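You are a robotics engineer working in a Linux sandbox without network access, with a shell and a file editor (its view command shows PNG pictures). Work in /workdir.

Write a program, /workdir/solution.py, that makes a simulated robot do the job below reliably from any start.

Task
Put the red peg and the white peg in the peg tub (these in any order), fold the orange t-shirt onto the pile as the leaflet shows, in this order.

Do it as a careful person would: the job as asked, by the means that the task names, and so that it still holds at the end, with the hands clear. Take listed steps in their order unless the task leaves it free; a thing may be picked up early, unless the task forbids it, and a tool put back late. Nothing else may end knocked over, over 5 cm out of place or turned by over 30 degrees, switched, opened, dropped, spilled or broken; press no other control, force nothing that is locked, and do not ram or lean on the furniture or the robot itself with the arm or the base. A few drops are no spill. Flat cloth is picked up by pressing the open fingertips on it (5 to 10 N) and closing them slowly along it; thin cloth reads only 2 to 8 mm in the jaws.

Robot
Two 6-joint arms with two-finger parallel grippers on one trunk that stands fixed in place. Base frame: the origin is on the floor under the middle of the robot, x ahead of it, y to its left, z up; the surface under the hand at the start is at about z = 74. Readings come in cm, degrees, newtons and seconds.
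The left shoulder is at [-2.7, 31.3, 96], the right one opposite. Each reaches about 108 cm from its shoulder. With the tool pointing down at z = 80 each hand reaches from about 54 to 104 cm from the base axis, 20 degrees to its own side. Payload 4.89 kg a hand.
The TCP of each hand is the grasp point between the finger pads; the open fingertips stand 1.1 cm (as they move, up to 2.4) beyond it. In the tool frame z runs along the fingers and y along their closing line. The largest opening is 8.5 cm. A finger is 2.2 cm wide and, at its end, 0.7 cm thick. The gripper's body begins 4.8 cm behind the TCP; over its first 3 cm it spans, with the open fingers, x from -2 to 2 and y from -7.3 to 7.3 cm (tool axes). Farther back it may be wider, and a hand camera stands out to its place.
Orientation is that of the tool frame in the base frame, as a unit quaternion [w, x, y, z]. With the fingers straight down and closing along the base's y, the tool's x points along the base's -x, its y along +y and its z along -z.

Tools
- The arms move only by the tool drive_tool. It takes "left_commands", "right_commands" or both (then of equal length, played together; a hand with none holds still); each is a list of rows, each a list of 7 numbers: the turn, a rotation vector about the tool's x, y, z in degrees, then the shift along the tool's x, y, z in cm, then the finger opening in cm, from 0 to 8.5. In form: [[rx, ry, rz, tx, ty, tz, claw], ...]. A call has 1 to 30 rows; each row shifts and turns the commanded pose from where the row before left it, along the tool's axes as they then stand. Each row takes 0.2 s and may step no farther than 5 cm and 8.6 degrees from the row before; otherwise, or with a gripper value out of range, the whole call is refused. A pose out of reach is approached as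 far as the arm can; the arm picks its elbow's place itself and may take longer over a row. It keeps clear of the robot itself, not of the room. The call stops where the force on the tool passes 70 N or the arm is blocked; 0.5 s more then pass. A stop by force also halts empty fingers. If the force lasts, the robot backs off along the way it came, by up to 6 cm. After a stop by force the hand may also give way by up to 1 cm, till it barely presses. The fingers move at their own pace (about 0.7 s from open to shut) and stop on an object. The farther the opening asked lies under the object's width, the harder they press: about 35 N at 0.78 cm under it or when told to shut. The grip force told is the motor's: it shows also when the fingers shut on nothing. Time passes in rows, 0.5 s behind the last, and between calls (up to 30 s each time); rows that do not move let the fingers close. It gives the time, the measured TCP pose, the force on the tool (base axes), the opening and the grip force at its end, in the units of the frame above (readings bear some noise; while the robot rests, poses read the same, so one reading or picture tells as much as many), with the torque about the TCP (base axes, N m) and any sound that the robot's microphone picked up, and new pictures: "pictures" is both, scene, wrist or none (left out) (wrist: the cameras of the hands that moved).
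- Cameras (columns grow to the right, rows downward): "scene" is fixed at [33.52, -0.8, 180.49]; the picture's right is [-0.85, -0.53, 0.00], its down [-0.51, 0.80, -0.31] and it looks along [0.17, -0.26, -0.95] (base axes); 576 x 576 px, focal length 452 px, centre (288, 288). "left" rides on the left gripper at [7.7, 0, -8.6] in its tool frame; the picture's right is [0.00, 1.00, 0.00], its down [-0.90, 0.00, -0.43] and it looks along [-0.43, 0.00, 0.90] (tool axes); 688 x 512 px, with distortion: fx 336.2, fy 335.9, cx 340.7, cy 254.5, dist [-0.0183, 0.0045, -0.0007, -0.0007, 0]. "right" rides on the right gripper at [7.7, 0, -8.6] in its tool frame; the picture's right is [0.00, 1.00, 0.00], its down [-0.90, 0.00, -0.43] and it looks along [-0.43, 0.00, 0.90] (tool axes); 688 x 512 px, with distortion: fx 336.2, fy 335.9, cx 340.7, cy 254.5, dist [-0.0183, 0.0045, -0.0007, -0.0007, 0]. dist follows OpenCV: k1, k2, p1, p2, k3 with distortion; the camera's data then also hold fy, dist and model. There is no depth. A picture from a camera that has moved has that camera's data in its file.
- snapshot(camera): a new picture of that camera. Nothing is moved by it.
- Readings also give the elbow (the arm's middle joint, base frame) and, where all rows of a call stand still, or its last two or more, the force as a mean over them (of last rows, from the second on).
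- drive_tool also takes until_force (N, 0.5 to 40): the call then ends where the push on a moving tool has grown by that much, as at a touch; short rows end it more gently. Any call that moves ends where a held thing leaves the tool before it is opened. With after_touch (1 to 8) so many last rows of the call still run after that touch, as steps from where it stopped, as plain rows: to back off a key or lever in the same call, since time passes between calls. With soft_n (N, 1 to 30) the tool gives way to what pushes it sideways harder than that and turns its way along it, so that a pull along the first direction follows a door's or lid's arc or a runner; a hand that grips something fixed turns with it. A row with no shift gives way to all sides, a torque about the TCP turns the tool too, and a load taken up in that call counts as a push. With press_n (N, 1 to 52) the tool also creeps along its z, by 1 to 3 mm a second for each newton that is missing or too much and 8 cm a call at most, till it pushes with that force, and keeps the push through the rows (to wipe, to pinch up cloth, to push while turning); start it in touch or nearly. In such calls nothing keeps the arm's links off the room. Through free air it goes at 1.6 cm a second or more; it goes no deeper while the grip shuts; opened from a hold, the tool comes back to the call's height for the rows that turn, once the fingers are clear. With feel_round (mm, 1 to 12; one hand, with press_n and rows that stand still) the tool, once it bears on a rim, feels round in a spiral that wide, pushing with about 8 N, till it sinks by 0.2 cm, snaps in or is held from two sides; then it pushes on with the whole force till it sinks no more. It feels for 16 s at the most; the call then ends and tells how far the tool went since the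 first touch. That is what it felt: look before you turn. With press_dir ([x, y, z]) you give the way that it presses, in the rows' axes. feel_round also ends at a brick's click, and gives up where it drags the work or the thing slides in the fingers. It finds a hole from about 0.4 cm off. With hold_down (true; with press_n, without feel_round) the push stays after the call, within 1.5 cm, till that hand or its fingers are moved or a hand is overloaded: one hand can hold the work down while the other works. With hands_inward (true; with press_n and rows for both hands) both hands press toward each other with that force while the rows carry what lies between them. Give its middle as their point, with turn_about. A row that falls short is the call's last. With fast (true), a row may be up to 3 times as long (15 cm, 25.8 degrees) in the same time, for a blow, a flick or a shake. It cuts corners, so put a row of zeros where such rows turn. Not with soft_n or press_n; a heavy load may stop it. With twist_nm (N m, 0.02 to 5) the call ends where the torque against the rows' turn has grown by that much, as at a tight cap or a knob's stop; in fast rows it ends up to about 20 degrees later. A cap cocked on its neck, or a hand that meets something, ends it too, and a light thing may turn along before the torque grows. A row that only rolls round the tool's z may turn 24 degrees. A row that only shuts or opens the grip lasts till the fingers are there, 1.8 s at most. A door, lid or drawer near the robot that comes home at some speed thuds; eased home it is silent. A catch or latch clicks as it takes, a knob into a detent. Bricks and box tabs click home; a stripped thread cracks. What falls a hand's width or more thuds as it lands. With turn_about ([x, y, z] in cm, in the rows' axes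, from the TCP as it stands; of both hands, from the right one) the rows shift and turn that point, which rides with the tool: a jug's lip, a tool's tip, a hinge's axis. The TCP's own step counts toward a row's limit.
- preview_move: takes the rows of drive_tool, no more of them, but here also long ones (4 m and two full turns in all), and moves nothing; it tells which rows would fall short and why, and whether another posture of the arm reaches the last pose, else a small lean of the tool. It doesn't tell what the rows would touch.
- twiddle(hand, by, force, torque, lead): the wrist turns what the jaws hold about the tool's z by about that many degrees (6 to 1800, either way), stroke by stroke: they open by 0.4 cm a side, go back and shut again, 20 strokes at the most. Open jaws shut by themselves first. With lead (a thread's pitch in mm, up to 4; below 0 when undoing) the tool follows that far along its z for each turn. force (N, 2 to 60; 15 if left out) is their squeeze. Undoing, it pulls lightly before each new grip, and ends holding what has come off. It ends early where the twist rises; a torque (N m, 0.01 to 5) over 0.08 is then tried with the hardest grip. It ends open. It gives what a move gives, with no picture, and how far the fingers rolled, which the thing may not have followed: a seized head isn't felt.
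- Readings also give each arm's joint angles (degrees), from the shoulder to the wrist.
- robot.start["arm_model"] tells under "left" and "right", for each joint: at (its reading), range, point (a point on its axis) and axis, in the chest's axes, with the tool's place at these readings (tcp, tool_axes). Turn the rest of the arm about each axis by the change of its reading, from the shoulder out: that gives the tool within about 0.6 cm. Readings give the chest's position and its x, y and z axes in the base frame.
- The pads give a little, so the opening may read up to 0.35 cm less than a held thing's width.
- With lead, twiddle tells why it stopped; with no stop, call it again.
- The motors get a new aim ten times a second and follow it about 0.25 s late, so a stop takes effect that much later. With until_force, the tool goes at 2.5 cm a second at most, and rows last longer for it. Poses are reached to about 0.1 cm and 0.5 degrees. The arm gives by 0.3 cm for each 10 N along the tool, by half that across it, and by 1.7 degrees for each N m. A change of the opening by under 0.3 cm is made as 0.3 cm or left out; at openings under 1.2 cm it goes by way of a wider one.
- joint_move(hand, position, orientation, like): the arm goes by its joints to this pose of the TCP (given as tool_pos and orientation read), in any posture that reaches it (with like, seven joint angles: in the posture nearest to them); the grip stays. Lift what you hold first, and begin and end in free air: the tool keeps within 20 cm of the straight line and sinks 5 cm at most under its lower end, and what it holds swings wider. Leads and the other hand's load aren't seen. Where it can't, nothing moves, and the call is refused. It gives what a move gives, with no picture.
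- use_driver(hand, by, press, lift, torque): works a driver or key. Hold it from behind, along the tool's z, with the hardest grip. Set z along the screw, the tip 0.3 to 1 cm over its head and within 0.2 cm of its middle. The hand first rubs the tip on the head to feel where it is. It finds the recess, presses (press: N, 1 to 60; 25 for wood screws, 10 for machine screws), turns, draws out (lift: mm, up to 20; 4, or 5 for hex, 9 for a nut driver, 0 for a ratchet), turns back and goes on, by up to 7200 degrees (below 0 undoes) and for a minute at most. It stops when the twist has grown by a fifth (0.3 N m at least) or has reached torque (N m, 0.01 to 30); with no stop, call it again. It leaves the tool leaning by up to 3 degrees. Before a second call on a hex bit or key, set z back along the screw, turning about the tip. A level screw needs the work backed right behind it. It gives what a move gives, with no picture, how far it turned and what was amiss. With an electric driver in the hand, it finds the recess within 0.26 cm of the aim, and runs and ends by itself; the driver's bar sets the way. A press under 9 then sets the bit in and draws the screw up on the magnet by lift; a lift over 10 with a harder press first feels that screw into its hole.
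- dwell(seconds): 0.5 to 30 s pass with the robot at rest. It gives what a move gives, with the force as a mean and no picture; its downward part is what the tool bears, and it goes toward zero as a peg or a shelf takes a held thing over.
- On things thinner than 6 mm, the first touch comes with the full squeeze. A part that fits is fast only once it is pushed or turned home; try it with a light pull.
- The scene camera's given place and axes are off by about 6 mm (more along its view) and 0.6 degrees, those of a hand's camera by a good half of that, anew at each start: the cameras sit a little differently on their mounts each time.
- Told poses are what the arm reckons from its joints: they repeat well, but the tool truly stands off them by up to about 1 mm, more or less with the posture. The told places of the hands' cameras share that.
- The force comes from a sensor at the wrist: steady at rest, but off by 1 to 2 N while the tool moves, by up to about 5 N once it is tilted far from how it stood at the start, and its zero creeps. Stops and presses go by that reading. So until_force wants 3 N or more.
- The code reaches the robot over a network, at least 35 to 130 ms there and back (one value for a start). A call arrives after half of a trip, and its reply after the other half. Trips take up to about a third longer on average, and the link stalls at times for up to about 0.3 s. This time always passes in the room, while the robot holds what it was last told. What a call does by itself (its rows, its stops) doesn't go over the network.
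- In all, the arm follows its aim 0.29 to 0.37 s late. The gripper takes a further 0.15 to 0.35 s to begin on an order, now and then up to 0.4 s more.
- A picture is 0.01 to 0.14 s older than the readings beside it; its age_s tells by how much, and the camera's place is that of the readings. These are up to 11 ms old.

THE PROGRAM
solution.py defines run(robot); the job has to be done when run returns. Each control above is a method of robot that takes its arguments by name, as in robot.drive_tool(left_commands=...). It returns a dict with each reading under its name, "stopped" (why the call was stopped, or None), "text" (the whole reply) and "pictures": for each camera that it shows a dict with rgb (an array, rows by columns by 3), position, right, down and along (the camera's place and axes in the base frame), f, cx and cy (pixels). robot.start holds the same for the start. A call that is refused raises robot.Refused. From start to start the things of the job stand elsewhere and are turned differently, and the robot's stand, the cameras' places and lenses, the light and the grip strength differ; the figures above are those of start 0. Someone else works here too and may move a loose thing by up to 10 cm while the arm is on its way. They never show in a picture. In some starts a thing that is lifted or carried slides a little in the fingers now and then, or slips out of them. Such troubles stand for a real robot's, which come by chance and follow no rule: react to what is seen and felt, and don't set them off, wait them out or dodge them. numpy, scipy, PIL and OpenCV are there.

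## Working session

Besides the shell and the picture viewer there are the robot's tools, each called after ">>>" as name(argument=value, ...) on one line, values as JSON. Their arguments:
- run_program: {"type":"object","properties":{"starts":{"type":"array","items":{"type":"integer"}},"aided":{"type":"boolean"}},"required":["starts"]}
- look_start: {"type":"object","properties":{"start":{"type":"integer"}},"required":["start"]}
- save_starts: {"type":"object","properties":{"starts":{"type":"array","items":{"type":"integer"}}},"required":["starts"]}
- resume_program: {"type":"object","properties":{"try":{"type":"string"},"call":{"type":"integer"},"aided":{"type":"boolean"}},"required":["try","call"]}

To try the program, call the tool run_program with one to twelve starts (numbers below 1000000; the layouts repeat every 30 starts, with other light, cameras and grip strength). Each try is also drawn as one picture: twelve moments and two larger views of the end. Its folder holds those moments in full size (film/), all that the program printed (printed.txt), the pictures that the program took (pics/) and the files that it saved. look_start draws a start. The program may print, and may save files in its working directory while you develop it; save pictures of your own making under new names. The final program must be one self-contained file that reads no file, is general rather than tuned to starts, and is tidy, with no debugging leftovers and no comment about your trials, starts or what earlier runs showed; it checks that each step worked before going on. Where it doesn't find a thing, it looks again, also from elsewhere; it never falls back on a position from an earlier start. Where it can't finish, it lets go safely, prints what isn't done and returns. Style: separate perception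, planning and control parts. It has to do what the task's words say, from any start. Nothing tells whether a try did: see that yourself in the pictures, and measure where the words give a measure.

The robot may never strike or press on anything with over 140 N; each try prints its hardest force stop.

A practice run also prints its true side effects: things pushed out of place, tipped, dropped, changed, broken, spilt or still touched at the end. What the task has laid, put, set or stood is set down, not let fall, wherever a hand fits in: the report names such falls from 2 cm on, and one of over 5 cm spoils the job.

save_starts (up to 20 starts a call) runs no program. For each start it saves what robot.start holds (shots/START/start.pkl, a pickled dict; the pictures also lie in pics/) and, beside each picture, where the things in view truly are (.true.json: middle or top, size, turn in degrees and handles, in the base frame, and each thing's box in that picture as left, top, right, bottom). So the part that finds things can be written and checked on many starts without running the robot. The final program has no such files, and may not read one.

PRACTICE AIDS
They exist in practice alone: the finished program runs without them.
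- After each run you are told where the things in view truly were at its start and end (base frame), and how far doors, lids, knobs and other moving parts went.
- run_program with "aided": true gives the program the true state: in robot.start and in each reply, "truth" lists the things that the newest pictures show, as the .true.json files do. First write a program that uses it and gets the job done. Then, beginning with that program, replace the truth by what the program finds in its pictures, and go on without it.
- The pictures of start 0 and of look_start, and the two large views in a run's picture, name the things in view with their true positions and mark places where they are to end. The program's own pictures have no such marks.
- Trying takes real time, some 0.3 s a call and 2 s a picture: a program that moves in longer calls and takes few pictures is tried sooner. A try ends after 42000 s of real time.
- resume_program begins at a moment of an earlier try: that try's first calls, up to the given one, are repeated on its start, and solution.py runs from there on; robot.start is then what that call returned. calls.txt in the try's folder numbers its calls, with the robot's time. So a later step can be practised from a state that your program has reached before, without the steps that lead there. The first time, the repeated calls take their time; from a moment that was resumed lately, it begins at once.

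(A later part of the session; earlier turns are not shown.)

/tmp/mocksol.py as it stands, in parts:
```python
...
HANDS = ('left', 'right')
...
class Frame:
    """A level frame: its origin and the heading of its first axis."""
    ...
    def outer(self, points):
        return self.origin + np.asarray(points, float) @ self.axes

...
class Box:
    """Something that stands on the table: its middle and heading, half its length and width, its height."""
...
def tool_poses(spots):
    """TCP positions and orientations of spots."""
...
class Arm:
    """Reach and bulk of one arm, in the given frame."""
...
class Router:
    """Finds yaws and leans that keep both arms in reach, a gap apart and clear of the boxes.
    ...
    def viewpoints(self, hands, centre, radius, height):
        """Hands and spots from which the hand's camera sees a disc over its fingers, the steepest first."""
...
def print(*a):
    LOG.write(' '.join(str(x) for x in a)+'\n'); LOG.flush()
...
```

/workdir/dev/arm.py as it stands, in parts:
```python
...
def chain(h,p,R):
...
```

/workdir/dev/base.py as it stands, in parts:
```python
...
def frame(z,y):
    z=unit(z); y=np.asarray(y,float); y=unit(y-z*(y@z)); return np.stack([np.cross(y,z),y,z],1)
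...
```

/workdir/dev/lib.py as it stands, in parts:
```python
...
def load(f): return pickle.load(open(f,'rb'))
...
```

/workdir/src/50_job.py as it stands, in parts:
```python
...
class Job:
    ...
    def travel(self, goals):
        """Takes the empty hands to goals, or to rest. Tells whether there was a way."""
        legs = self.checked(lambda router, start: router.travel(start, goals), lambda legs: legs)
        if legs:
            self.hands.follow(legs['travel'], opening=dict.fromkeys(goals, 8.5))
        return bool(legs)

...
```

```bash
cd /workdir; grep -h "packet" /tmp/replay/020_start3{30,35,38,40,50,58}.txt 2>/dev/null| cut -c1-150; pkill -f "xargs -P2"; pkill -f dev/replay.py; python3 -c "
import json
for o in json.load(open('/workdir/shots/353/pics/000_scene.true.json'))['things']: print(o)" | cut -c1-300; grep -n CARRY_INSET old/src_01[5-8]/35_moves.py | head -4; cat dev/arm.py | head -70
cat > /tmp/j.py <<'EOF'
from lib import *
import lib
rec=load('/tmp/replay/020_start333.pkl'); P=[r for r in rec if r[0]=='plan'][-1]
_,_,st,legs,boxes,fr=P; F=Frame(*fr); arms={h:Arm(h,F) for h in HANDS}
for n,l in legs.items():
    print(n)
    for a,b in zip(l['left'],l['right']): print('   ',np.round(a,1),np.round(b,1))
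EOF
dev/py /tmp/j.py
```

```text
  packet 180_right.png up False floor 0.0 [17.3, 25.3] -1.7 len 23.7 w 18.8 tips [[23.2, 6.5], [23.4, -5.7]]
  packet 198_right.png up True floor 0.0 [30.4, 37.1] 104.3 len 21.6 w 18.9 tips [[21.2, 5.8], [21.0, -6.4]]
  packet 215_right.png up True floor 4.2 [14.3, -12.6] 2.4 len 21.8 w 18.8 tips [[21.4, 6.0], [21.7, -6.2]] edges [0.1, -0.3] [-0.8, 0.2] []
  packet 164_left.png up False floor 0.0 [12.9, 26.8] 1.3 len 23.2 w 17.8 tips [[23.0, 5.6], [22.9, -6.6]]
  packet 166_left.png up False floor 0.0 [14.2, 24.8] -4.2 len 22.9 w 18.7 tips [[22.7, 5.9], [22.7, -6.3]]
  packet 185_left.png up True floor 0.0 [14.7, 22.2] -88.5 len 21.2 w 18.2 tips [[21.0, 6.6], [20.6, -5.6]]
  packet 202_right.png up True floor 4.2 [16.8, -9.1] 0.1 len 21.6 w 18.4 tips [[21.3, 6.1], [21.5, -6.1]] edges [1.0, 0.1] [0.4, 0.7] []
  packet 168_left.png up False floor 0.0 [7.4, 24.4] 2.0 len 21.8 w 19.8 tips [[22.9, 6.2], [22.3, -6.0]]
{'name': 'red peg', 'centre': [51.5, -1.9, 79.0], 'size': [8.4, 2.1, 1.6], 'yaw': -125.0, 'tilt': 0, 'foot_top_z': [78.2, 79.8], 'box': [386, 358, 432, 370]}
{'name': 'peg tub', 'top': [74.8, -17.9, 74.4], 'size': [12.2, 9.2], 'yaw': -122.0}
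{'name': 'white peg', 'centre': [53.7, -8.7, 79.0], 'size': [8.4, 2.1, 1.6], 'yaw': -145.0, 'tilt': 0, 'foot_top_z': [78.2, 79.8], 'box': [408, 322, 453, 347]}
{'name': 'orange t-shirt', 'centre': [84.9, 28.8, 77.2], 'corners': [[89.5, 18.5, 74.4], [88.8, 40.9, 74.8], [80.2, 38.6, 74.2], [84.0, 16.6, 74.3]], 'top_z': 85.1, 'own_corners': [[91.3, 24.1, 74.1], [85.2, 28.1, 74.1], [87.5, 39.6, 74.1], [84.2, 19.4, 74.1]], 'lies_open': 0.21, 'neck': [80.0, 36.0
{'name': 'peg tub', 'centre': [74.8, -17.9, 76.5], 'size': [14.0, 11.0, 5.0], 'yaw': -122.0, 'tilt': 0, 'foot_top_z': [74.0, 79.0], 'box': [373, 198, 444, 254]}
{'name': 'folded blue t-shirt', 'centre': [52.1, -5.4, 77.1], 'size': [18.9, 22.9, 2.1], 'yaw': -136.0, 'tilt': 0, 'foot_top_z': [76.1, 78.2], 'box': [368, 294, 473, 418]}
{'name': 'folded blue t-shirt', 'centre': [53.0, -5.9, 75.0], 'size': [18.9, 22.9, 2.1], 'yaw': -138.0, 'tilt': 0, 'foot_top_z': [73.8, 76.2], 'box': [362, 292, 448, 394]}
old/src_015/35_moves.py:14:CARRY_SIDE, CARRY_INSET = 6.1, 5.5
old/src_015/35_moves.py:234:    flip, hang = packet.face_up != goal.face_up, packet.tips[:, 0].min() - V.get('inset', CARRY_INSET)
old/src_016/35_moves.py:14:CARRY_SIDE, CARRY_INSET = 6.1, 5.6
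old/src_016/35_moves.py:219:    flip, hang = packet.face_up != goal.face_up, packet.tips[:, 0].min() - CARRY_INSET
import numpy as np
from scipy.spatial.transform import Rotation as Rot
UP=np.array([0,0,1.]); BASE={'left':np.array([6.,42,96]),'right':np.array([6.,-42,96])}
def unit(v): v=np.asarray(v,float); return v/np.linalg.norm(v)
def chain(h,p,R):
    s=1 if h=='left' else -1; z=R[:,2]
    w3=p-24.2*z; W=w3-BASE[h]; d=np.hypot(W[0],W[1]); phi=np.arctan2(W[1],W[0])+s*np.arcsin(min(1,13.4/d))
    f=np.array([np.cos(phi),np.sin(phi),0]); n=np.array([-f[1],f[0],0]); u=unit(np.cross(z,n))
    w2=w3-10*u; w1=w2+s*12.7*n; v=w1-BASE[h]; x,y=v@f,v[2]; D=np.hypot(x,y)
    el=np.arctan2(y,x)+np.arccos(np.clip((42.5**2+D*D-39.2**2)/(2*42.5*D),-1,1))
    e=BASE[h]+42.5*(f*np.cos(el)+UP*np.sin(el))
    roll=np.degrees(np.arctan2(-R[:,0]@np.cross(u,z),-R[:,0]@u))
    bend=np.degrees(np.arccos(np.clip((D*D-42.5**2-39.2**2)/(2*42.5*39.2),-1,1)))
    caps=[(BASE[h]-s*13.8*n,e-s*13.8*n,5.5),(e,w1,4.),(w1+s*3*n,w2,4.),(w2-3*u,w3,4.),(w3-3*z,p-9*z,4.),
          (p-6*z-5*R[:,1],p-6*z+5*R[:,1],2.),(p-6*z,p+1.5*z,2.),(p-10*z+7*R[:,0]-1*R[:,1],p-10*z+7*R[:,0]+1*R[:,1],2.5)]
    return dict(D=D,roll=roll,caps=caps,bend=bend,el=np.degrees(el),phi=np.degrees(phi),pitch=np.degrees(np.arctan2(z@f,-z[2])),side=np.degrees(np.arcsin(z@n)))
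def segd(a,b,c,d):
    t=np.linspace(0,1,15)[:,None]; P=a+(b-a)*t; e=d-c; k=np.clip((P-c)@e/(e@e),0,1)[:,None]
    return np.linalg.norm(P-c-k*e,axis=1).min()
def gap(L,Rr):
    return min((segd(a,b,c,d)-r-q,i,j) for i,(a,b,r) in enumerate(L['caps']) for j,(c,d,q) in enumerate(Rr['caps']))
if __name__=='__main__':
    import pickle,re
    rows=[]
    for s in (5,10,15):
        for P,t,k in pickle.load(open(f'/workdir/runs/006_start{s}/prev.pkl','rb')):
            L,Rr=[chain(h,*P[h][-1][:2]) for h in ('left','right')]
            if 'joint' in t or 'body' in t:
                h='left' if t.startswith('left') else 'right'; C=L if h=='left' else Rr
                if s==5: print(t[:90],{k:round(v) for k,v in C.items() if k!='caps'},{k:round(v) for k,v in chain(h,*P[h][1][:2]).items() if k!='caps'})
                continue
            g=min(gap(*[chain(h,P[h][1][0]*(1-f)+P[h][2][0]*f,P[h][2][1]) for h in ('left','right')]) for f in (.7,.8,.9,1))
            rows.append((g,'meet' in t))
    rows.sort()
    print([(round(g[0],1),g[1],g[2],int(m)) for g,m in rows if g[0]<2.5 or m])
travel
    [ 7.  15.2 34.5 11.4  0.   0. ] [ 45.3 -57.9  35.4  -6.6   0.    0. ]
    [ 8.7 15.9 32.1 -0.3  0.   0. ] [ 40.6 -47.   32.9 -18.3   0.    0. ]
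    [ 10.3  16.6  29.7 -11.9   0.    0. ] [ 35.8 -36.2  30.3 -29.9   0.    0. ]
    [ 11.9  17.4  27.3 -23.6   0.    0. ] [ 31.1 -25.3  27.7 -41.6   0.    0. ]
    [ 13.6  18.1  24.8 -35.3   0.    0. ] [ 26.4 -14.4  25.1 -53.2   0.    0. ]
    [ 15.2  18.8  22.4 -47.    0.    0. ] [ 21.6  -3.5  22.6 -64.9  -7.3   8.2]
    [ 16.9  19.6  20.  -58.6   0.    0. ] [ 16.9   7.4  20.  -76.5 -13.6  25.7]
    [ 16.9  19.6   7.7 -88.4 -16.2   7.6] [ 16.9   7.4   7.6 -88.4 -17.   35.5]
down
    [ 16.9  19.6   1.7 -88.4 -16.2   7.6] [ 16.9   7.4   1.6 -88.4 -17.   35.5]
carry
    [ 12.7  19.5   3.  -88.4 -19.    1.9] [ 13.    7.3   3.  -88.4 -12.8  35.9]
    [  6.3  19.3  12.7 -88.4 -19.    1.3] [  6.7   7.1  12.7 -88.4  -6.6  28.3]
    [  4.   19.2  23.1 -88.4 -19.    1. ] [  4.3   7.   23.1 -88.4  -7.4  28.1]
    [  2.   16.3  23.1 -69.7 -19.8  -9.5] [  6.2   4.9  23.1 -69.7 -16.7  23.8]
    [  0.2  12.8  23.1 -51.1 -11.3 -15.3] [  7.8   3.3  23.1 -51.1 -17.5  13.3]
    [ -1.2   8.8  23.1 -32.4  -3.5 -21.7] [  9.1   2.3  23.1 -32.4 -17.3  13.6]
    [ -2.1   4.5  23.1 -13.7   5.7 -18.2] [  9.8   1.6  23.1 -13.7 -18.8   2.9]
    [ -2.3   0.1  23.1   5.   15.1 -16. ] [  9.8   1.1  23.1   5.  -18.8   2.9]
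    [-2.  -4.3 23.1 23.6 17.8 -6.8] [  9.2   0.6  23.1  23.6 -20.5  -8.1]
    [-1.  -8.5 23.1 42.3 21.9  2. ] [  8.   -0.3  23.1  42.3 -11.6 -15.1]
    [  0.4 -12.2  23.1  61.   27.2  10.3] [  6.3  -1.6  23.1  61.   -1.2 -10.9]
    [  2.1 -15.4  23.1  79.7  22.4  18.5] [  4.3  -3.4  23.1  79.7  -0.9 -11. ]
    [  3.9 -18.   23.1  98.4  18.2  27.5] [  2.1  -5.9  23.1  98.4  -0.6 -11. ]
lay
    [  4.2 -17.9  20.4  98.4  18.2  27.5] [  2.4  -5.9  20.4  98.4  -0.7 -11. ]
    [  7.6 -17.5  18.4  98.4  17.9  27.7] [  5.8  -5.4  18.4  98.4  -1.2 -10.9]
    [ 12.5 -16.7  14.   98.4  17.6  27.9] [ 10.8  -4.7  14.   98.4  -2.  -10.8]
    [ 17.2 -16.    9.7  98.4  12.   37.8] [ 15.5  -4.    9.7  98.4  -2.6 -10.7]
    [ 21.1 -15.5   5.9  98.4   0.7  38.1] [ 19.3  -3.4   5.9  98.4  -3.2 -10.5]
wipe
    [ 22.3 -15.3   6.4  98.4   0.6  38.1] [ 20.5  -3.2   6.   98.4  -3.3 -10.5]
    [ 23.5 -15.1   6.4  98.4   0.5  38.1] [ 21.8  -3.    6.   98.4  -3.5 -10.4]
    [ 24.8 -14.9   6.4  98.4   0.4  38.1] [ 23.   -2.9   6.   98.4  -3.6 -10.4]
    [ 26.  -14.7   6.4  98.4   0.4  38.1] [ 24.2  -2.7   6.   98.4  -3.8 -10.3]
    [ 27.3 -14.6   6.4  98.4   0.3  38.1] [ 25.5  -2.5   6.   98.4  -3.9 -10.3]
    [ 28.5 -14.4   6.4  98.4   0.2  38.1] [ 26.7  -2.3   6.   98.4  -4.1 -10.2]
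```

```bash
cd /workdir; cat > /tmp/j.py <<'EOF'
from lib import *
import lib,arm,time
def gaps(F,start,tracks,n=5):
    out=[]; prev=start
    for k in range(len(tracks['left'])):
        g=[]
        for t in np.linspace(0,1,n+1)[1:]:
            C=[]
            for h in HANDS:
                p,R=tool_poses(prev[h]+(tracks[h][k]-prev[h])*t); Z=Rotation.from_euler('z',F.angle,degrees=True).as_matrix()
                C.append(arm.chain(h,np.append(F.outer(p[0,:2]),p[0,2]+74),Z@R[0]))
            g.append(arm.gap(*C))
        out.append(min(g)); prev={h:tracks[h][k] for h in HANDS}
    return out
if __name__=='__main__':
  for s in (333,348,355):
    rec=load(f'/tmp/replay/020_start{s}.pkl'); _,_,st,legs,boxes,fr=[r for r in rec if r[0]=='plan'][-1]; F=Frame(*fr); arms={h:Arm(h,F) for h in HANDS}
    B={k:Box(Frame(b[0],b[1]),b[2],b[3]) for k,b in boxes.items()}
    allw={h:np.concatenate([legs[n][h] for n in legs]) for h in HANDS}
    print(s,'plan',[round(g[0],1) for g in gaps(F,st,allw)])
    start={h:legs['wipe'][h][-1]+[0,0,7,0,0,0] for h in HANDS}
    for gap,outw in ((2.5,40),(4,15)):
        R=Router(arms,list(B.values()),gap,outw)
        for goals in ({},dict([next(R.viewpoints(['right'],B['pile'].frame.origin,18,5.5))])):
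            t=time.time(); L=R.travel(start,goals)['travel']; G=gaps(F,start,L); print(' ',gap,list(goals),round(time.time()-t,1),[(round(g[0],1),*g[1:]) for g in G[:5]])
            if s==333 and gap==2.5 and goals:
                for a,b in zip([start['left'],*L['left']],[start['right'],*L['right']]): print('       ',np.round(a,0),np.round(b,0))
EOF
cp /tmp/j.py dev/gaps.py; dev/py /tmp/j.py 2>&1 | sed 's/np.float64//g'
```

```text
333 plan [(45.1), (44.1), (43.7), (32.4), (21.2), (11.9), (5.0), (5.0), (5.0), (5.4), (5.3), (5.2), (5.3), (5.1), (5.3), (5.6), (5.7), (6.4), (6.6), (5.7), (5.7), (6.1), (6.6), (6.2), (5.6), (5.3), (1.5), (1.3), (1.3), (1.3), (1.3), (1.4), (1.4)]
  2.5 [] 0.6 [((-4.1), 4, 1), ((4.0), 4, 1), ((5.7), 4, 3), ((6.1), 4, 3), ((6.7), 4, 3)]
  2.5 ['right'] 0.5 [((-4.1), 4, 1), ((4.0), 4, 1), ((5.7), 4, 3), ((6.1), 4, 3), ((6.7), 4, 3)]
        [ 28. -14.  13.  98.   0.  38.] [ 27.  -2.  13.  98.  -4. -10.]
        [ 28. -14.  20.  98.  17.   9.] [ 27.  -2.  20.  96. -15. -12.]
        [ 26. -17.  20.  97.  17.   9.] [ 29.   0.  20.  95. -11.  -1.]
        [ 23. -17.  20.  96.  11.  -0.] [ 32.   1.  20.  93. -11.  -1.]
        [ 19. -16.  20.  96.  11.  -0.] [36. -0. 20. 91.  0.  0.]
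        [ 16. -14.  20.  95.   0.   0.] [39. -3. 20. 90.  0.  0.]
        [ 15. -10.  20.  95.   0.   0.] [40. -6. 20. 88.  0.  0.]
        [15. -6. 20. 94.  0.  0.] [ 40. -11.  20.  86.   0.   0.]
        [ 5.  0. 23. 93.  0.  0.] [ 37. -10.  23.  85.   0.   0.]
        [-6.  6. 25. 91.  0.  0.] [34. -9. 25. 83.  0.  0.]
        [-16.  13.  28.  90.   0.   0.] [30. -8. 28. 81.  0.  0.]
        [-26.  19.  30.  89.   0.   0.] [27. -7. 30. 80.  0.  0.]
        [-36.  25.  33.  88.   0.   0.] [24. -7. 33. 78.  0.  0.]
        [-46.  32.  35.  86.   0.   0.] [21. -6. 36. 76.  0.  0.]
        [-57.  38.  38.  85.   0.   0.] [ 17.  -5.  38.  74.  -3. -10.]
  4 [] 0.4 [((-1.7), 4, 1), ((5.6), 4, 3), ((5.6), 4, 3), ((6.1), 4, 3), ((6.7), 4, 3)]
  4 ['right'] 0.4 [((-1.7), 4, 1), ((4.9), 4, 3), ((5.1), 4, 3), ((6.1), 4, 3), ((6.7), 4, 3)]
348 plan [(46.1), (44.9), (44.4), (33.7), (22.1), (12.4), (6.9), (3.7), (3.9), (5.0), (5.7), (5.6), (5.5), (5.5), (5.1), (5.3), (4.9), (4.6), (4.9), (5.8), (6.4), (6.3), (6.6), (6.5), (6.4), (6.2), (6.1), (5.9), (5.5), (5.1), (4.7), (4.3), (4.0)]
  2.5 [] 0.5 [((3.0), 4, 1), ((3.5), 4, 3), ((3.2), 4, 3), ((3.7), 4, 3), ((5.0), 3, 3)]
  2.5 ['right'] 0.4 [((3.0), 4, 1), ((3.5), 4, 3), ((3.2), 4, 3), ((3.7), 4, 3), ((5.0), 3, 3)]
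  4 [] 0.4 [((3.3), 4, 1), ((6.2), 4, 3), ((6.5), 4, 3), ((7.5), 4, 3), ((8.9), 4, 3)]
  4 ['right'] 0.3 [((3.3), 4, 1), ((6.3), 4, 3), ((6.5), 4, 3), ((7.5), 4, 3), ((8.9), 4, 3)]
355 plan [(44.1), (43.4), (39.1), (27.2), (17.3), (7.7), (7.0), (3.7), (4.0), (5.0), (5.9), (7.3), (7.2), (6.4), (5.4), (5.1), (5.4), (6.1), (5.2), (4.8), (5.0), (5.3), (5.3), (5.2), (5.1), (5.0), (4.9), (4.6), (4.6), (4.6), (4.5), (4.2), (3.9)]
  2.5 [] 0.5 [((3.9), 4, 1), ((4.9), 4, 7), ((5.8), 4, 1), ((6.4), 4, 3), ((7.0), 4, 3)]
  2.5 ['right'] 0.4 [((3.9), 4, 1), ((5.1), 4, 7), ((5.8), 4, 1), ((6.4), 4, 3), ((7.0), 4, 3)]
  4 [] 0.4 [((3.9), 4, 1), ((4.9), 4, 7), ((5.4), 4, 3), ((6.2), 4, 3), ((7.0), 4, 3)]
  4 ['right'] 0.4 [((3.9), 4, 1), ((5.0), 4, 7), ((5.4), 4, 3), ((6.2), 4, 3), ((7.0), 4, 3)]
```

```bash
cd /workdir; wc -l src/*.py; cat src/35_moves.py
```

```text
  182 src/10_geometry.py
  406 src/20_perception.py
  273 src/30_routes.py
  292 src/35_moves.py
  151 src/40_control.py
  431 src/50_job.py
 1735 total


# ---------------------------------------------------------------- planning: the moves of the job
# Each function yields the ways to do one step. A hold on cloth leaves the point under its inner finger
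# between the fingertips, so that is the point which a fold takes to its mirror image.

PEG_CARRY = 7.5
SLEEVE_SPAN, HEM_SPAN = 40.3, 28.0
# The hands' way in a swing, from their farthest place, with heights: a short one, and one with a backswing.
SHORT_SWING = [(-26, 46), (-13, 41), (0, 37), (0, 47), (0, 36), (0, 22), (-3, 10)]
LONG_SWING = [(0, 44), (-12, 41), (-24, 41), (-24, 48), (-12, 41), (0, 36), (0, 45), (0, 33), (0, 19), (-3, 9)]
LEAST_FLAP = 4.0
# Half the distance between the hands that carry the folded shirt, and how far inside its collar they hold it
# so as to have the hem too.
CARRY_SIDE, CARRY_INSET = 6.1, 6.6
PACKET_HEIGHT = 1.3
# The folded shirt: a frame in its middle that heads for its open end, the left and the right tip of its collar
# as seen from the middle of the fold, the height of what it lies on, and whether its print is up.
Packet = namedtuple('Packet', 'frame length tips floor face_up')


def finger_room(hold, points):
    """How near some points come to the open fingertips of a hold."""
    local = np.abs(Frame(hold.point, hold.closing).local(points))
    return float(np.max(np.abs(local - [hold.opening / 2 + 0.45, 0]) - [0.45, FINGER_HALF_WIDTH], axis=1).min())


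def peg_moves(peg, floor, others, tub, slot):
    """Takes a peg, with the fingers clear of the other pegs, to one side of the tub (slot: 1 or -1) and lowers it."""
    outline = np.linspace(PEG_OUTLINE, np.roll(PEG_OUTLINE, 1, 0), 8).reshape(-1, 2)
    place = tub.frame.outer([0, 1.5 * slot])
    for station, opening in product((0, 1, -1, 2), (4.2, 3.2)):
        hold = Hold(peg.outer([station, 0]), floor + 0.25, peg.angle + 90, opening, slack=0, hover=7)
        room = min([0.7] + [finger_room(hold, other.outer(outline)) for other in others])
        for hand, skew, tilt in product(HANDS, (0, 25, -25), (0, 14)):
            turn = wrap(tub.frame.angle + skew - peg.angle, 180)
            goal = place + station * towards(peg.angle + turn)
            keys = [Key(point, height, by, wish=(tilt, 0), mode='level', steady=steady) for point, height, by, steady in
                    ((hold.point, PEG_CARRY, 0, 25), (goal, PEG_CARRY, turn, 25), (goal, 1.2, turn, 30))]
            yield Move({hand: hold}, {'carry': {hand: keys[:2]}, 'lower': {hand: keys[2:]}},
                       Place(Frame(place, 0), 5, TUB_FLOOR),
                       (abs(skew) + tilt) / 4 + 4 * abs(station) + 5 * (4.2 - opening) + 50 * (0.7 - room))


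def abreast(line, span, path, turn, **how):
    """Keys for both hands, a span apart across a frame's first axis; path: places along it, with heights."""
    return {hand: [Key(line.outer([along, SIDE[hand] * span / 2]), height, turn, **how) for along, height in path]
            for hand in HANDS}


def shifted(leg, shifts):
    """A planned leg with each hand's spots moved level by that hand's shift."""
    return {hand: spots + [*shifts[hand], 0, 0, 0, 0] for hand, spots in leg.items()}


def inner_point(hold):
    return hold.point - hold.opening / 2 * towards(hold.closing)


def clear_of(things, hold):
    """The hold, moved inward till its outer finger keeps off the things."""
    way = towards(hold.closing)
    for back in np.arange(0, 4, 0.25):
        if all(thing.distance(hold.point + (hold.opening / 2 + 0.7 - back) * way) > 2 for thing in things):
            break
    return replace(hold, point=hold.point - back * way)


def sleeve_holds(points):
    ends = sleeve_ends(points)
    across = heading(ends[0] - ends[1])
    grips = [end + 2.7 * unit(points[np.linalg.norm(points - end, axis=1) < 4].mean(0) - end) for end in ends]
    return {hand: Hold(grip, 1.0, across + 90, 4.0, slack=90, hover=13) for hand, grip in zip(HANDS, grips)}, across


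def sleeve_moves(points, middle):
    """Lifts the heap by the sleeves that stick out of it, spreads them and lays it with the hem nearest."""
    holds, across = sleeve_holds(points)
    turn = wrap(90 - across)
    for end, aside in ((24, 0), (20, 0), (20, 2), (17, 2)):
        line = Frame(np.array([0, middle - aside]), 0)
        lay = abreast(line, SLEEVE_SPAN, [(4, 36), (5.5, 29), (0.75 * end + 1.5, 14.5)], turn)
        for hand, keys in abreast(line, SLEEVE_SPAN - 2 * aside, [(end, 1.5)], turn).items():
            lay[hand] += keys
        legs = {'rise': {hand: [Key(hold.point + 2 * SIDE[hand] * towards(across), 14)] for hand, hold in holds.items()},
                'lift': abreast(line, 30, [(end - 14, 38)], turn),
                'spread': abreast(line, SLEEVE_SPAN, [(end - 14, 38)], turn, steady=30), 'lay': lay}
        yield Move(holds, legs, Place(line.moved([end - 6, 0]), 26, 0.8), 24 - end + 2 * aside)


def fetch_moves(points, middle):
    """Drags the heap by one sleeve to where both hands reach it well."""
    holds, _ = sleeve_holds(points)
    goal = np.array([13, middle - 3])
    for hand in HANDS:
        hold = holds['right']
        keys = [Key(hold.point, 5), Key(hold.point + goal - points.mean(0), 5),
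                Key(hold.point + goal - points.mean(0), 1.5)]
        yield Move({hand: hold}, {'lay': {hand: keys}}, Place(Frame(goal, 0), 20, 0.8))


def hem_moves(points, middle, hem):
    """Lifts the shirt by the corners of its hem, swings it out and draws it back flat, with the hem at a = hem."""
    corners = [extreme(points, (-1, 0.7 * SIDE[hand])) for hand in HANDS]
    edge = Frame(0, heading(corners[0] - corners[1]) - 90)
    holds = {hand: Hold(np.maximum(corner + edge.outer([0.9, -1.4 * SIDE[hand]]), [1.8, -np.inf]), 0.7,
                        edge.angle + 180, 2.2, least=0.17) for hand, corner in zip(HANDS, corners)}
    line, turn = Frame(np.array([0, middle]), 0), -wrap(edge.angle)
    for far, path, penalty in ((25, SHORT_SWING, 0), (23, SHORT_SWING, 5), (20, LONG_SWING, 8), (18, LONG_SWING, 18),
                               (16, LONG_SWING, 40)):
        ahead = line.moved([far, 0])
        legs = {'rise': {hand: [Key(hold.point + edge.outer([5, 0]), 14)] for hand, hold in holds.items()},
                'lift': abreast(line, HEM_SPAN, [(12, 44)], turn), 'back': abreast(ahead, HEM_SPAN, path[:1], turn),
                'swing': abreast(ahead, HEM_SPAN, path[1:], turn, steady=100, fast=True),
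                'lay': abreast(line, HEM_SPAN, [((far - 3 + hem) / 2, 5), (hem + 1, 1.2)], turn)}
        yield Move(holds, legs, Place(line.moved([hem + 20, 0]), 28, 0.4), penalty)


def flap_keys(crease, start, goal, high, end, pull=0.0, stretch=0.0):
    """Keys that take a held point over a crease, given as a frame on it that heads the way of the fold.
    With a pull, the cloth is first dragged so far the other way, and the crease with it; the flap stretches by so much."""
    start, goal = start - [pull, 0], goal - [pull, 0]
    lean = -25 * towards(crease.angle)
    keys = []
    if pull:
        keys += [Key(crease.outer(start + [pull + 1.5, 0]), 5, wish=-lean / 3, steady=2),
                 Key(crease.outer(start + [0.69 * high - 1 - stretch, 0]), 1.25 * high, steady=2)]
    for angle in np.radians([50, 90, 130, 180][bool(pull):]):
        part = (1 - np.cos(angle)) / 2
        keys.append(Key(crease.outer(start + part * (goal - start)), 0.8 + part * (end - 0.8) + high * np.sin(angle),
                        0, part, -lean * np.cos(angle), steady=2))
    return keys


def wiped(keys, way, lower=0.0, even=0.0):
    """For each hand, the key at which the opened fingers have stroked the end of the cloth flat."""
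    ends = {hand: keys[hand][-1] for hand in keys}
    return {hand: [replace(end, point=end.point + way, height=end.height - lower, steady=30, even=even)]
            for hand, end in ends.items()}


def flap_places(shirt, side, half_width):
    """Where a flap that still lies out can be taken: lists of places at the sleeve and at the hem, the best first."""
    tip = extreme(shirt.points[shirt.points[:, 0] > 20], (0, side))[0]
    hem = np.clip(extreme(shirt.points, (-1, 0.7 * side))[0], 0, 4) + 2.2
    stations = {'sleeve': [tip - back for back in (0, 3, 6, 10) if tip - back > 18], 'hem': [hem]}
    places = {part: [np.array([along, side * edge]) for along, edge in zip(alongs, shirt.edge(side, alongs))
                     if edge > half_width + LEAST_FLAP] for part, alongs in stations.items()}
    return {part: group for part, group in places.items() if group}


def overshoot(part, side, alone):
    """How far past its mirror image a held point is taken, across the crease and along it.
    A sleeve that goes alone heads for the collar, so that the side seam takes the hem along."""
    if alone:
        return np.array([-0.2, 2.5 * side * (part == 'sleeve')])
    return np.array([1.0 if part == 'sleeve' and side < 0 else -0.4, 0])


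def side_moves(shirt, side, half_width, body, things, pull, alone=True):
    """Folds one side and its sleeve in; body is half the width of the flat shirt. A hand alone does one part."""
    groups = flap_places(shirt, side, half_width)
    crease = Frame(shirt.frame.outer([0, side * half_width]), shirt.frame.angle - 90 * side)
    choices = [(list(groups), 0)] if groups else []
    if len(groups) > 1 and alone:
        choices += [(['sleeve'], 60), (['hem'], 200)]
    for (parts, penalty), order in product(choices, (HANDS, HANDS[::-1])):
        drawn = pull if len(parts) > 1 else 0
        for places in product(*(enumerate(groups[part]) for part in parts)):
            holds, keys = {}, {}
            for hand, part, (_, place) in zip(order, parts, places):
                hold = Hold(shirt.frame.outer(place - [0, 0.8 * side]), 0.7, crease.angle + 180, 3.4, tilt=5,
                            favours=-side if part == 'hem' and len(parts) > 1 else 0)
                holds[hand] = clear_of(things, hold)
                start = crease.local(inner_point(holds[hand]))
                flat = start if part == 'sleeve' else crease.local(shirt.frame.outer([2.2, side * (body - 2.5)]))
                goal = flat * [-1, 1] + overshoot(part, side, len(parts) == 1)
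                keys[hand] = flap_keys(crease, start, goal, max(6 if drawn else 2.5, -0.62 * start[0]),
                                       2.0 if part == 'sleeve' else 1.6, drawn, 3.7 if part == 'sleeve' else 1.8)
            yield Move(holds, {'lay': keys, 'wipe': wiped(keys, 3 * towards(crease.angle))},
                       Place(shirt.middle.moved(-drawn * towards(crease.angle)), 27, 0.5),
                       penalty + 9 * sum(rank ** 2 for rank, _ in places), mark=crease)


def hem_hold(shirt, side):
    """A hold at a corner of the folded hem. The outer finger stands on the table, if there is room for it."""
    corner, closing = shirt.frame.outer(shirt.corner(side) - [0, 2.0 * side]), shirt.frame.angle + 180
    if corner[0] < 1.6:
        return Hold(np.maximum(corner + [0.8, 0], [0.3, -np.inf]), 1.0, closing, 3.4, 30, 5, True, least=0.2)
    return Hold(np.maximum(corner + [1.1, 0], [2.8, -np.inf]), 1.0, closing, 3.8, 30, 13, True, force=9, least=0.2)


def hem_up_moves(shirt, goal):
    """Folds the hem up to just short of the collar and draws the fold to a = goal."""
    length = shirt.length / 2 + 1.7
    crease = Frame(shirt.frame.outer([shirt.length - length, 0]), shirt.frame.angle)
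    wanted, way = max(0.0, crease.origin[0] - goal), towards(crease.angle)
    holds = {hand: hem_hold(shirt, SIDE[hand]) for hand in HANDS}
    starts = {hand: crease.local(inner_point(hold)) for hand, hold in holds.items()}
    for pull in (wanted, 0.85 * wanted, 0.7 * wanted, 0):
        keys = {hand: flap_keys(crease, start, start * [-1, 1] - [0.1, 0], 9 + 0.35 * min(pull, 18), 2.0, pull)
                for hand, start in starts.items()}
        yield Move(holds, {'hoist': {hand: keys[hand][:-2] for hand in HANDS},
                           'lay': {hand: keys[hand][-2:] for hand in HANDS}, 'wipe': wiped(keys, 3.5 * way, 0.5)},
                   Place(crease.moved((length / 2 - pull) * way), 18, 1.2), 2 * (wanted - pull),
                   mark=crease.moved((length - pull) * way))


def carry_keys(start, end, hang, floors, station, twist, flip):
    """Keys for a hand that holds so far from the fold, at a station across it; start and end are frames on the fold.
    A shirt that is turned over is drawn on a little at last, which straightens it."""
    def key(frame, along, across, height, lean, turn, flipped):
        return Key(frame.outer([along, across]), height, turn, flip * flipped, -lean * towards(frame.angle), steady=6)

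    top, over, count = max(*floors, 1.0) + hang + 3, start.outer([0.45 * hang, 0]), int(abs(twist) / 20) + 1
    keys = [key(start, along, station, height, lean, 0, flipped) for along, height, lean, flipped in
            ((hang, floors[0] + 3, 10, 0), (0.6 * hang, floors[0] + 0.8 * hang, 0, 0.3), (0.45 * hang, top, 0, 0.5))]
    for part in np.arange(1, count + 1) / count:
        middle = Frame(over + part * (end.origin - over), start.angle + part * twist)
        keys.append(key(middle, 0, station, top, 0, part * twist, 0.5))
    return keys + [key(end, along, -station if flip else station, floors[1] + height, lean, twist, flipped)
                   for along, height, lean, flipped in
                   ((0.3, hang + 0.3, 0, 0.5), (3.7, hang - 1.7, 0, 0.5), (0.55 * hang, 0.62 * hang, 5, 0.6),
                    (0.85 * hang, 0.3 * hang + 0.7, 8, 0.8), (hang + 1.5 * flip, 1.7, 10, 1))]


def carry_moves(packet, goal):
    """Lifts the folded shirt by its open end, turns it as it hangs and lays it as the goal lies:
    onward, or else back over its fold, which turns it over."""
    flip, hang = packet.face_up != goal.face_up, packet.tips[:, 0].min() - CARRY_INSET
    start = Frame(packet.frame.outer([-packet.length / 2, 0]), packet.frame.angle)
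    end = Frame(goal.frame.outer([-packet.length / 2 + (-1.2 if flip else 1.0), 0]), goal.frame.angle)
    least = wrap(end.angle - start.angle + 180 * flip)
    twists = [least] + [least - 360 * np.sign(least)] * int(abs(least) > 140)
    styles = ((16, 0, 0), (12, 0, 15), (12, 30, 30), (8, 30, 50)) if packet.floor == 0 else ((6, 0, 0), (6, 30, 20))
    for (tilt, slack, penalty), tips, twist in product(styles, (packet.tips, packet.tips[::-1]), twists):
        holds, keys = {}, {}
        for hand, (tip, station) in zip(HANDS, tips):
            opening = min(8.4, tip + 1.1 - hang)
            height = packet.floor + 0.3 + (opening / 2 + 0.7) * np.sin(np.radians(tilt))
            holds[hand] = Hold(start.outer([hang + opening / 2, station]), height, start.angle, opening, slack, tilt, True,
                               force=12, least=0.3, sweeps=True)
            keys[hand] = carry_keys(start, end, hang, (packet.floor, goal.floor), station, twist, flip)
        yield Move(holds, {'carry': {hand: keys[hand][:-5] for hand in HANDS},
                           'lay': {hand: keys[hand][-5:] for hand in HANDS},
                           'wipe': wiped(keys, (CARRY_INSET + 0.9) * towards(end.angle), -0.3, even=20)},
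                   Place(goal.frame, 18, goal.floor + PACKET_HEIGHT), penalty, release=4.6)


def level_wipe(move, legs):
    """Lowers or raises a wipe so that the finger which trails strokes the cloth at the wipe's height, however the tool
    leans, as long as the finger which leads stays off the cloth."""
    for hand, spots in legs['wipe'].items():
        track = np.linspace(legs['lay'][hand][-1], spots[-1], 7)[1:]
        closing = tool_poses(spots[-1])[1][0, :, 1]
        lead = move.release / 2 * closing[2] * np.sign(closing[:2] @ (track[-1] - track[0])[:2])
        track[:, 2] = spots[-1, 2] + max(lead, -1.0 - lead)
        legs['wipe'][hand] = track


def halfway_places(packet, arms, things):
    """Frames on the table for the folded shirt, turned about a quarter to either side, the easiest to reach first."""
    half = np.array([packet.length / 2, 10])
    rim = np.array([(x, y) for x in (-1, 0, 1, 1.45) for y in (-1, 0, 1)]) * half
    found = []
    for angle in arms['left'].ahead + np.array([75, 90, 105, -75, -90, -105]):
        options = []
        for middle in product(np.arange(12., 31, 2), np.arange(10., 41, 2)):
            frame = Frame(np.array(middle), angle)
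            points = frame.outer(rim)
            if points[:, 0].min() > 2 and all(thing.distance(points).min() > 3 for thing in things):
                reach = np.array([arm.distance(point) for arm in arms.values() for point in points[[0, 2, 6, 8]]])
                effort = np.sum(np.maximum(0, reach - 80) ** 2) + np.sum(np.maximum(0, 52 - reach) ** 2)
                options.append((effort + 0.05 * np.sum((frame.origin - packet.frame.origin) ** 2), frame))
        found += sorted(options, key=lambda option: option[0])[:1]
    return [frame for _, frame in sorted(found, key=lambda option: option[0])]


def edge_misfit(packet, pile):
    """How far an edge of the packet lies off that of the pile at most."""
    points = pile.frame.local(packet.frame.outer(packet.points))
    return float(np.abs([points.min(0) + pile.half, points.max(0) - pile.half]).max())


def faults(packet, pile):
    """In what the packet on the pile isn't neat."""
    points = pile.frame.local(packet.frame.outer(packet.points))
    low, high = points.min(0), points.max(0)
    checks = {'its size is not that of the pile': np.abs(high - low - 2 * pile.half).max() > 2.5,
              'its edges are off those of the pile': edge_misfit(packet, pile) > 2.5,
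              'it is not square': len(points) * PIXEL ** 2 < 0.8 * np.prod(high - low)}
    return [fault for fault, found in checks.items() if found]
```

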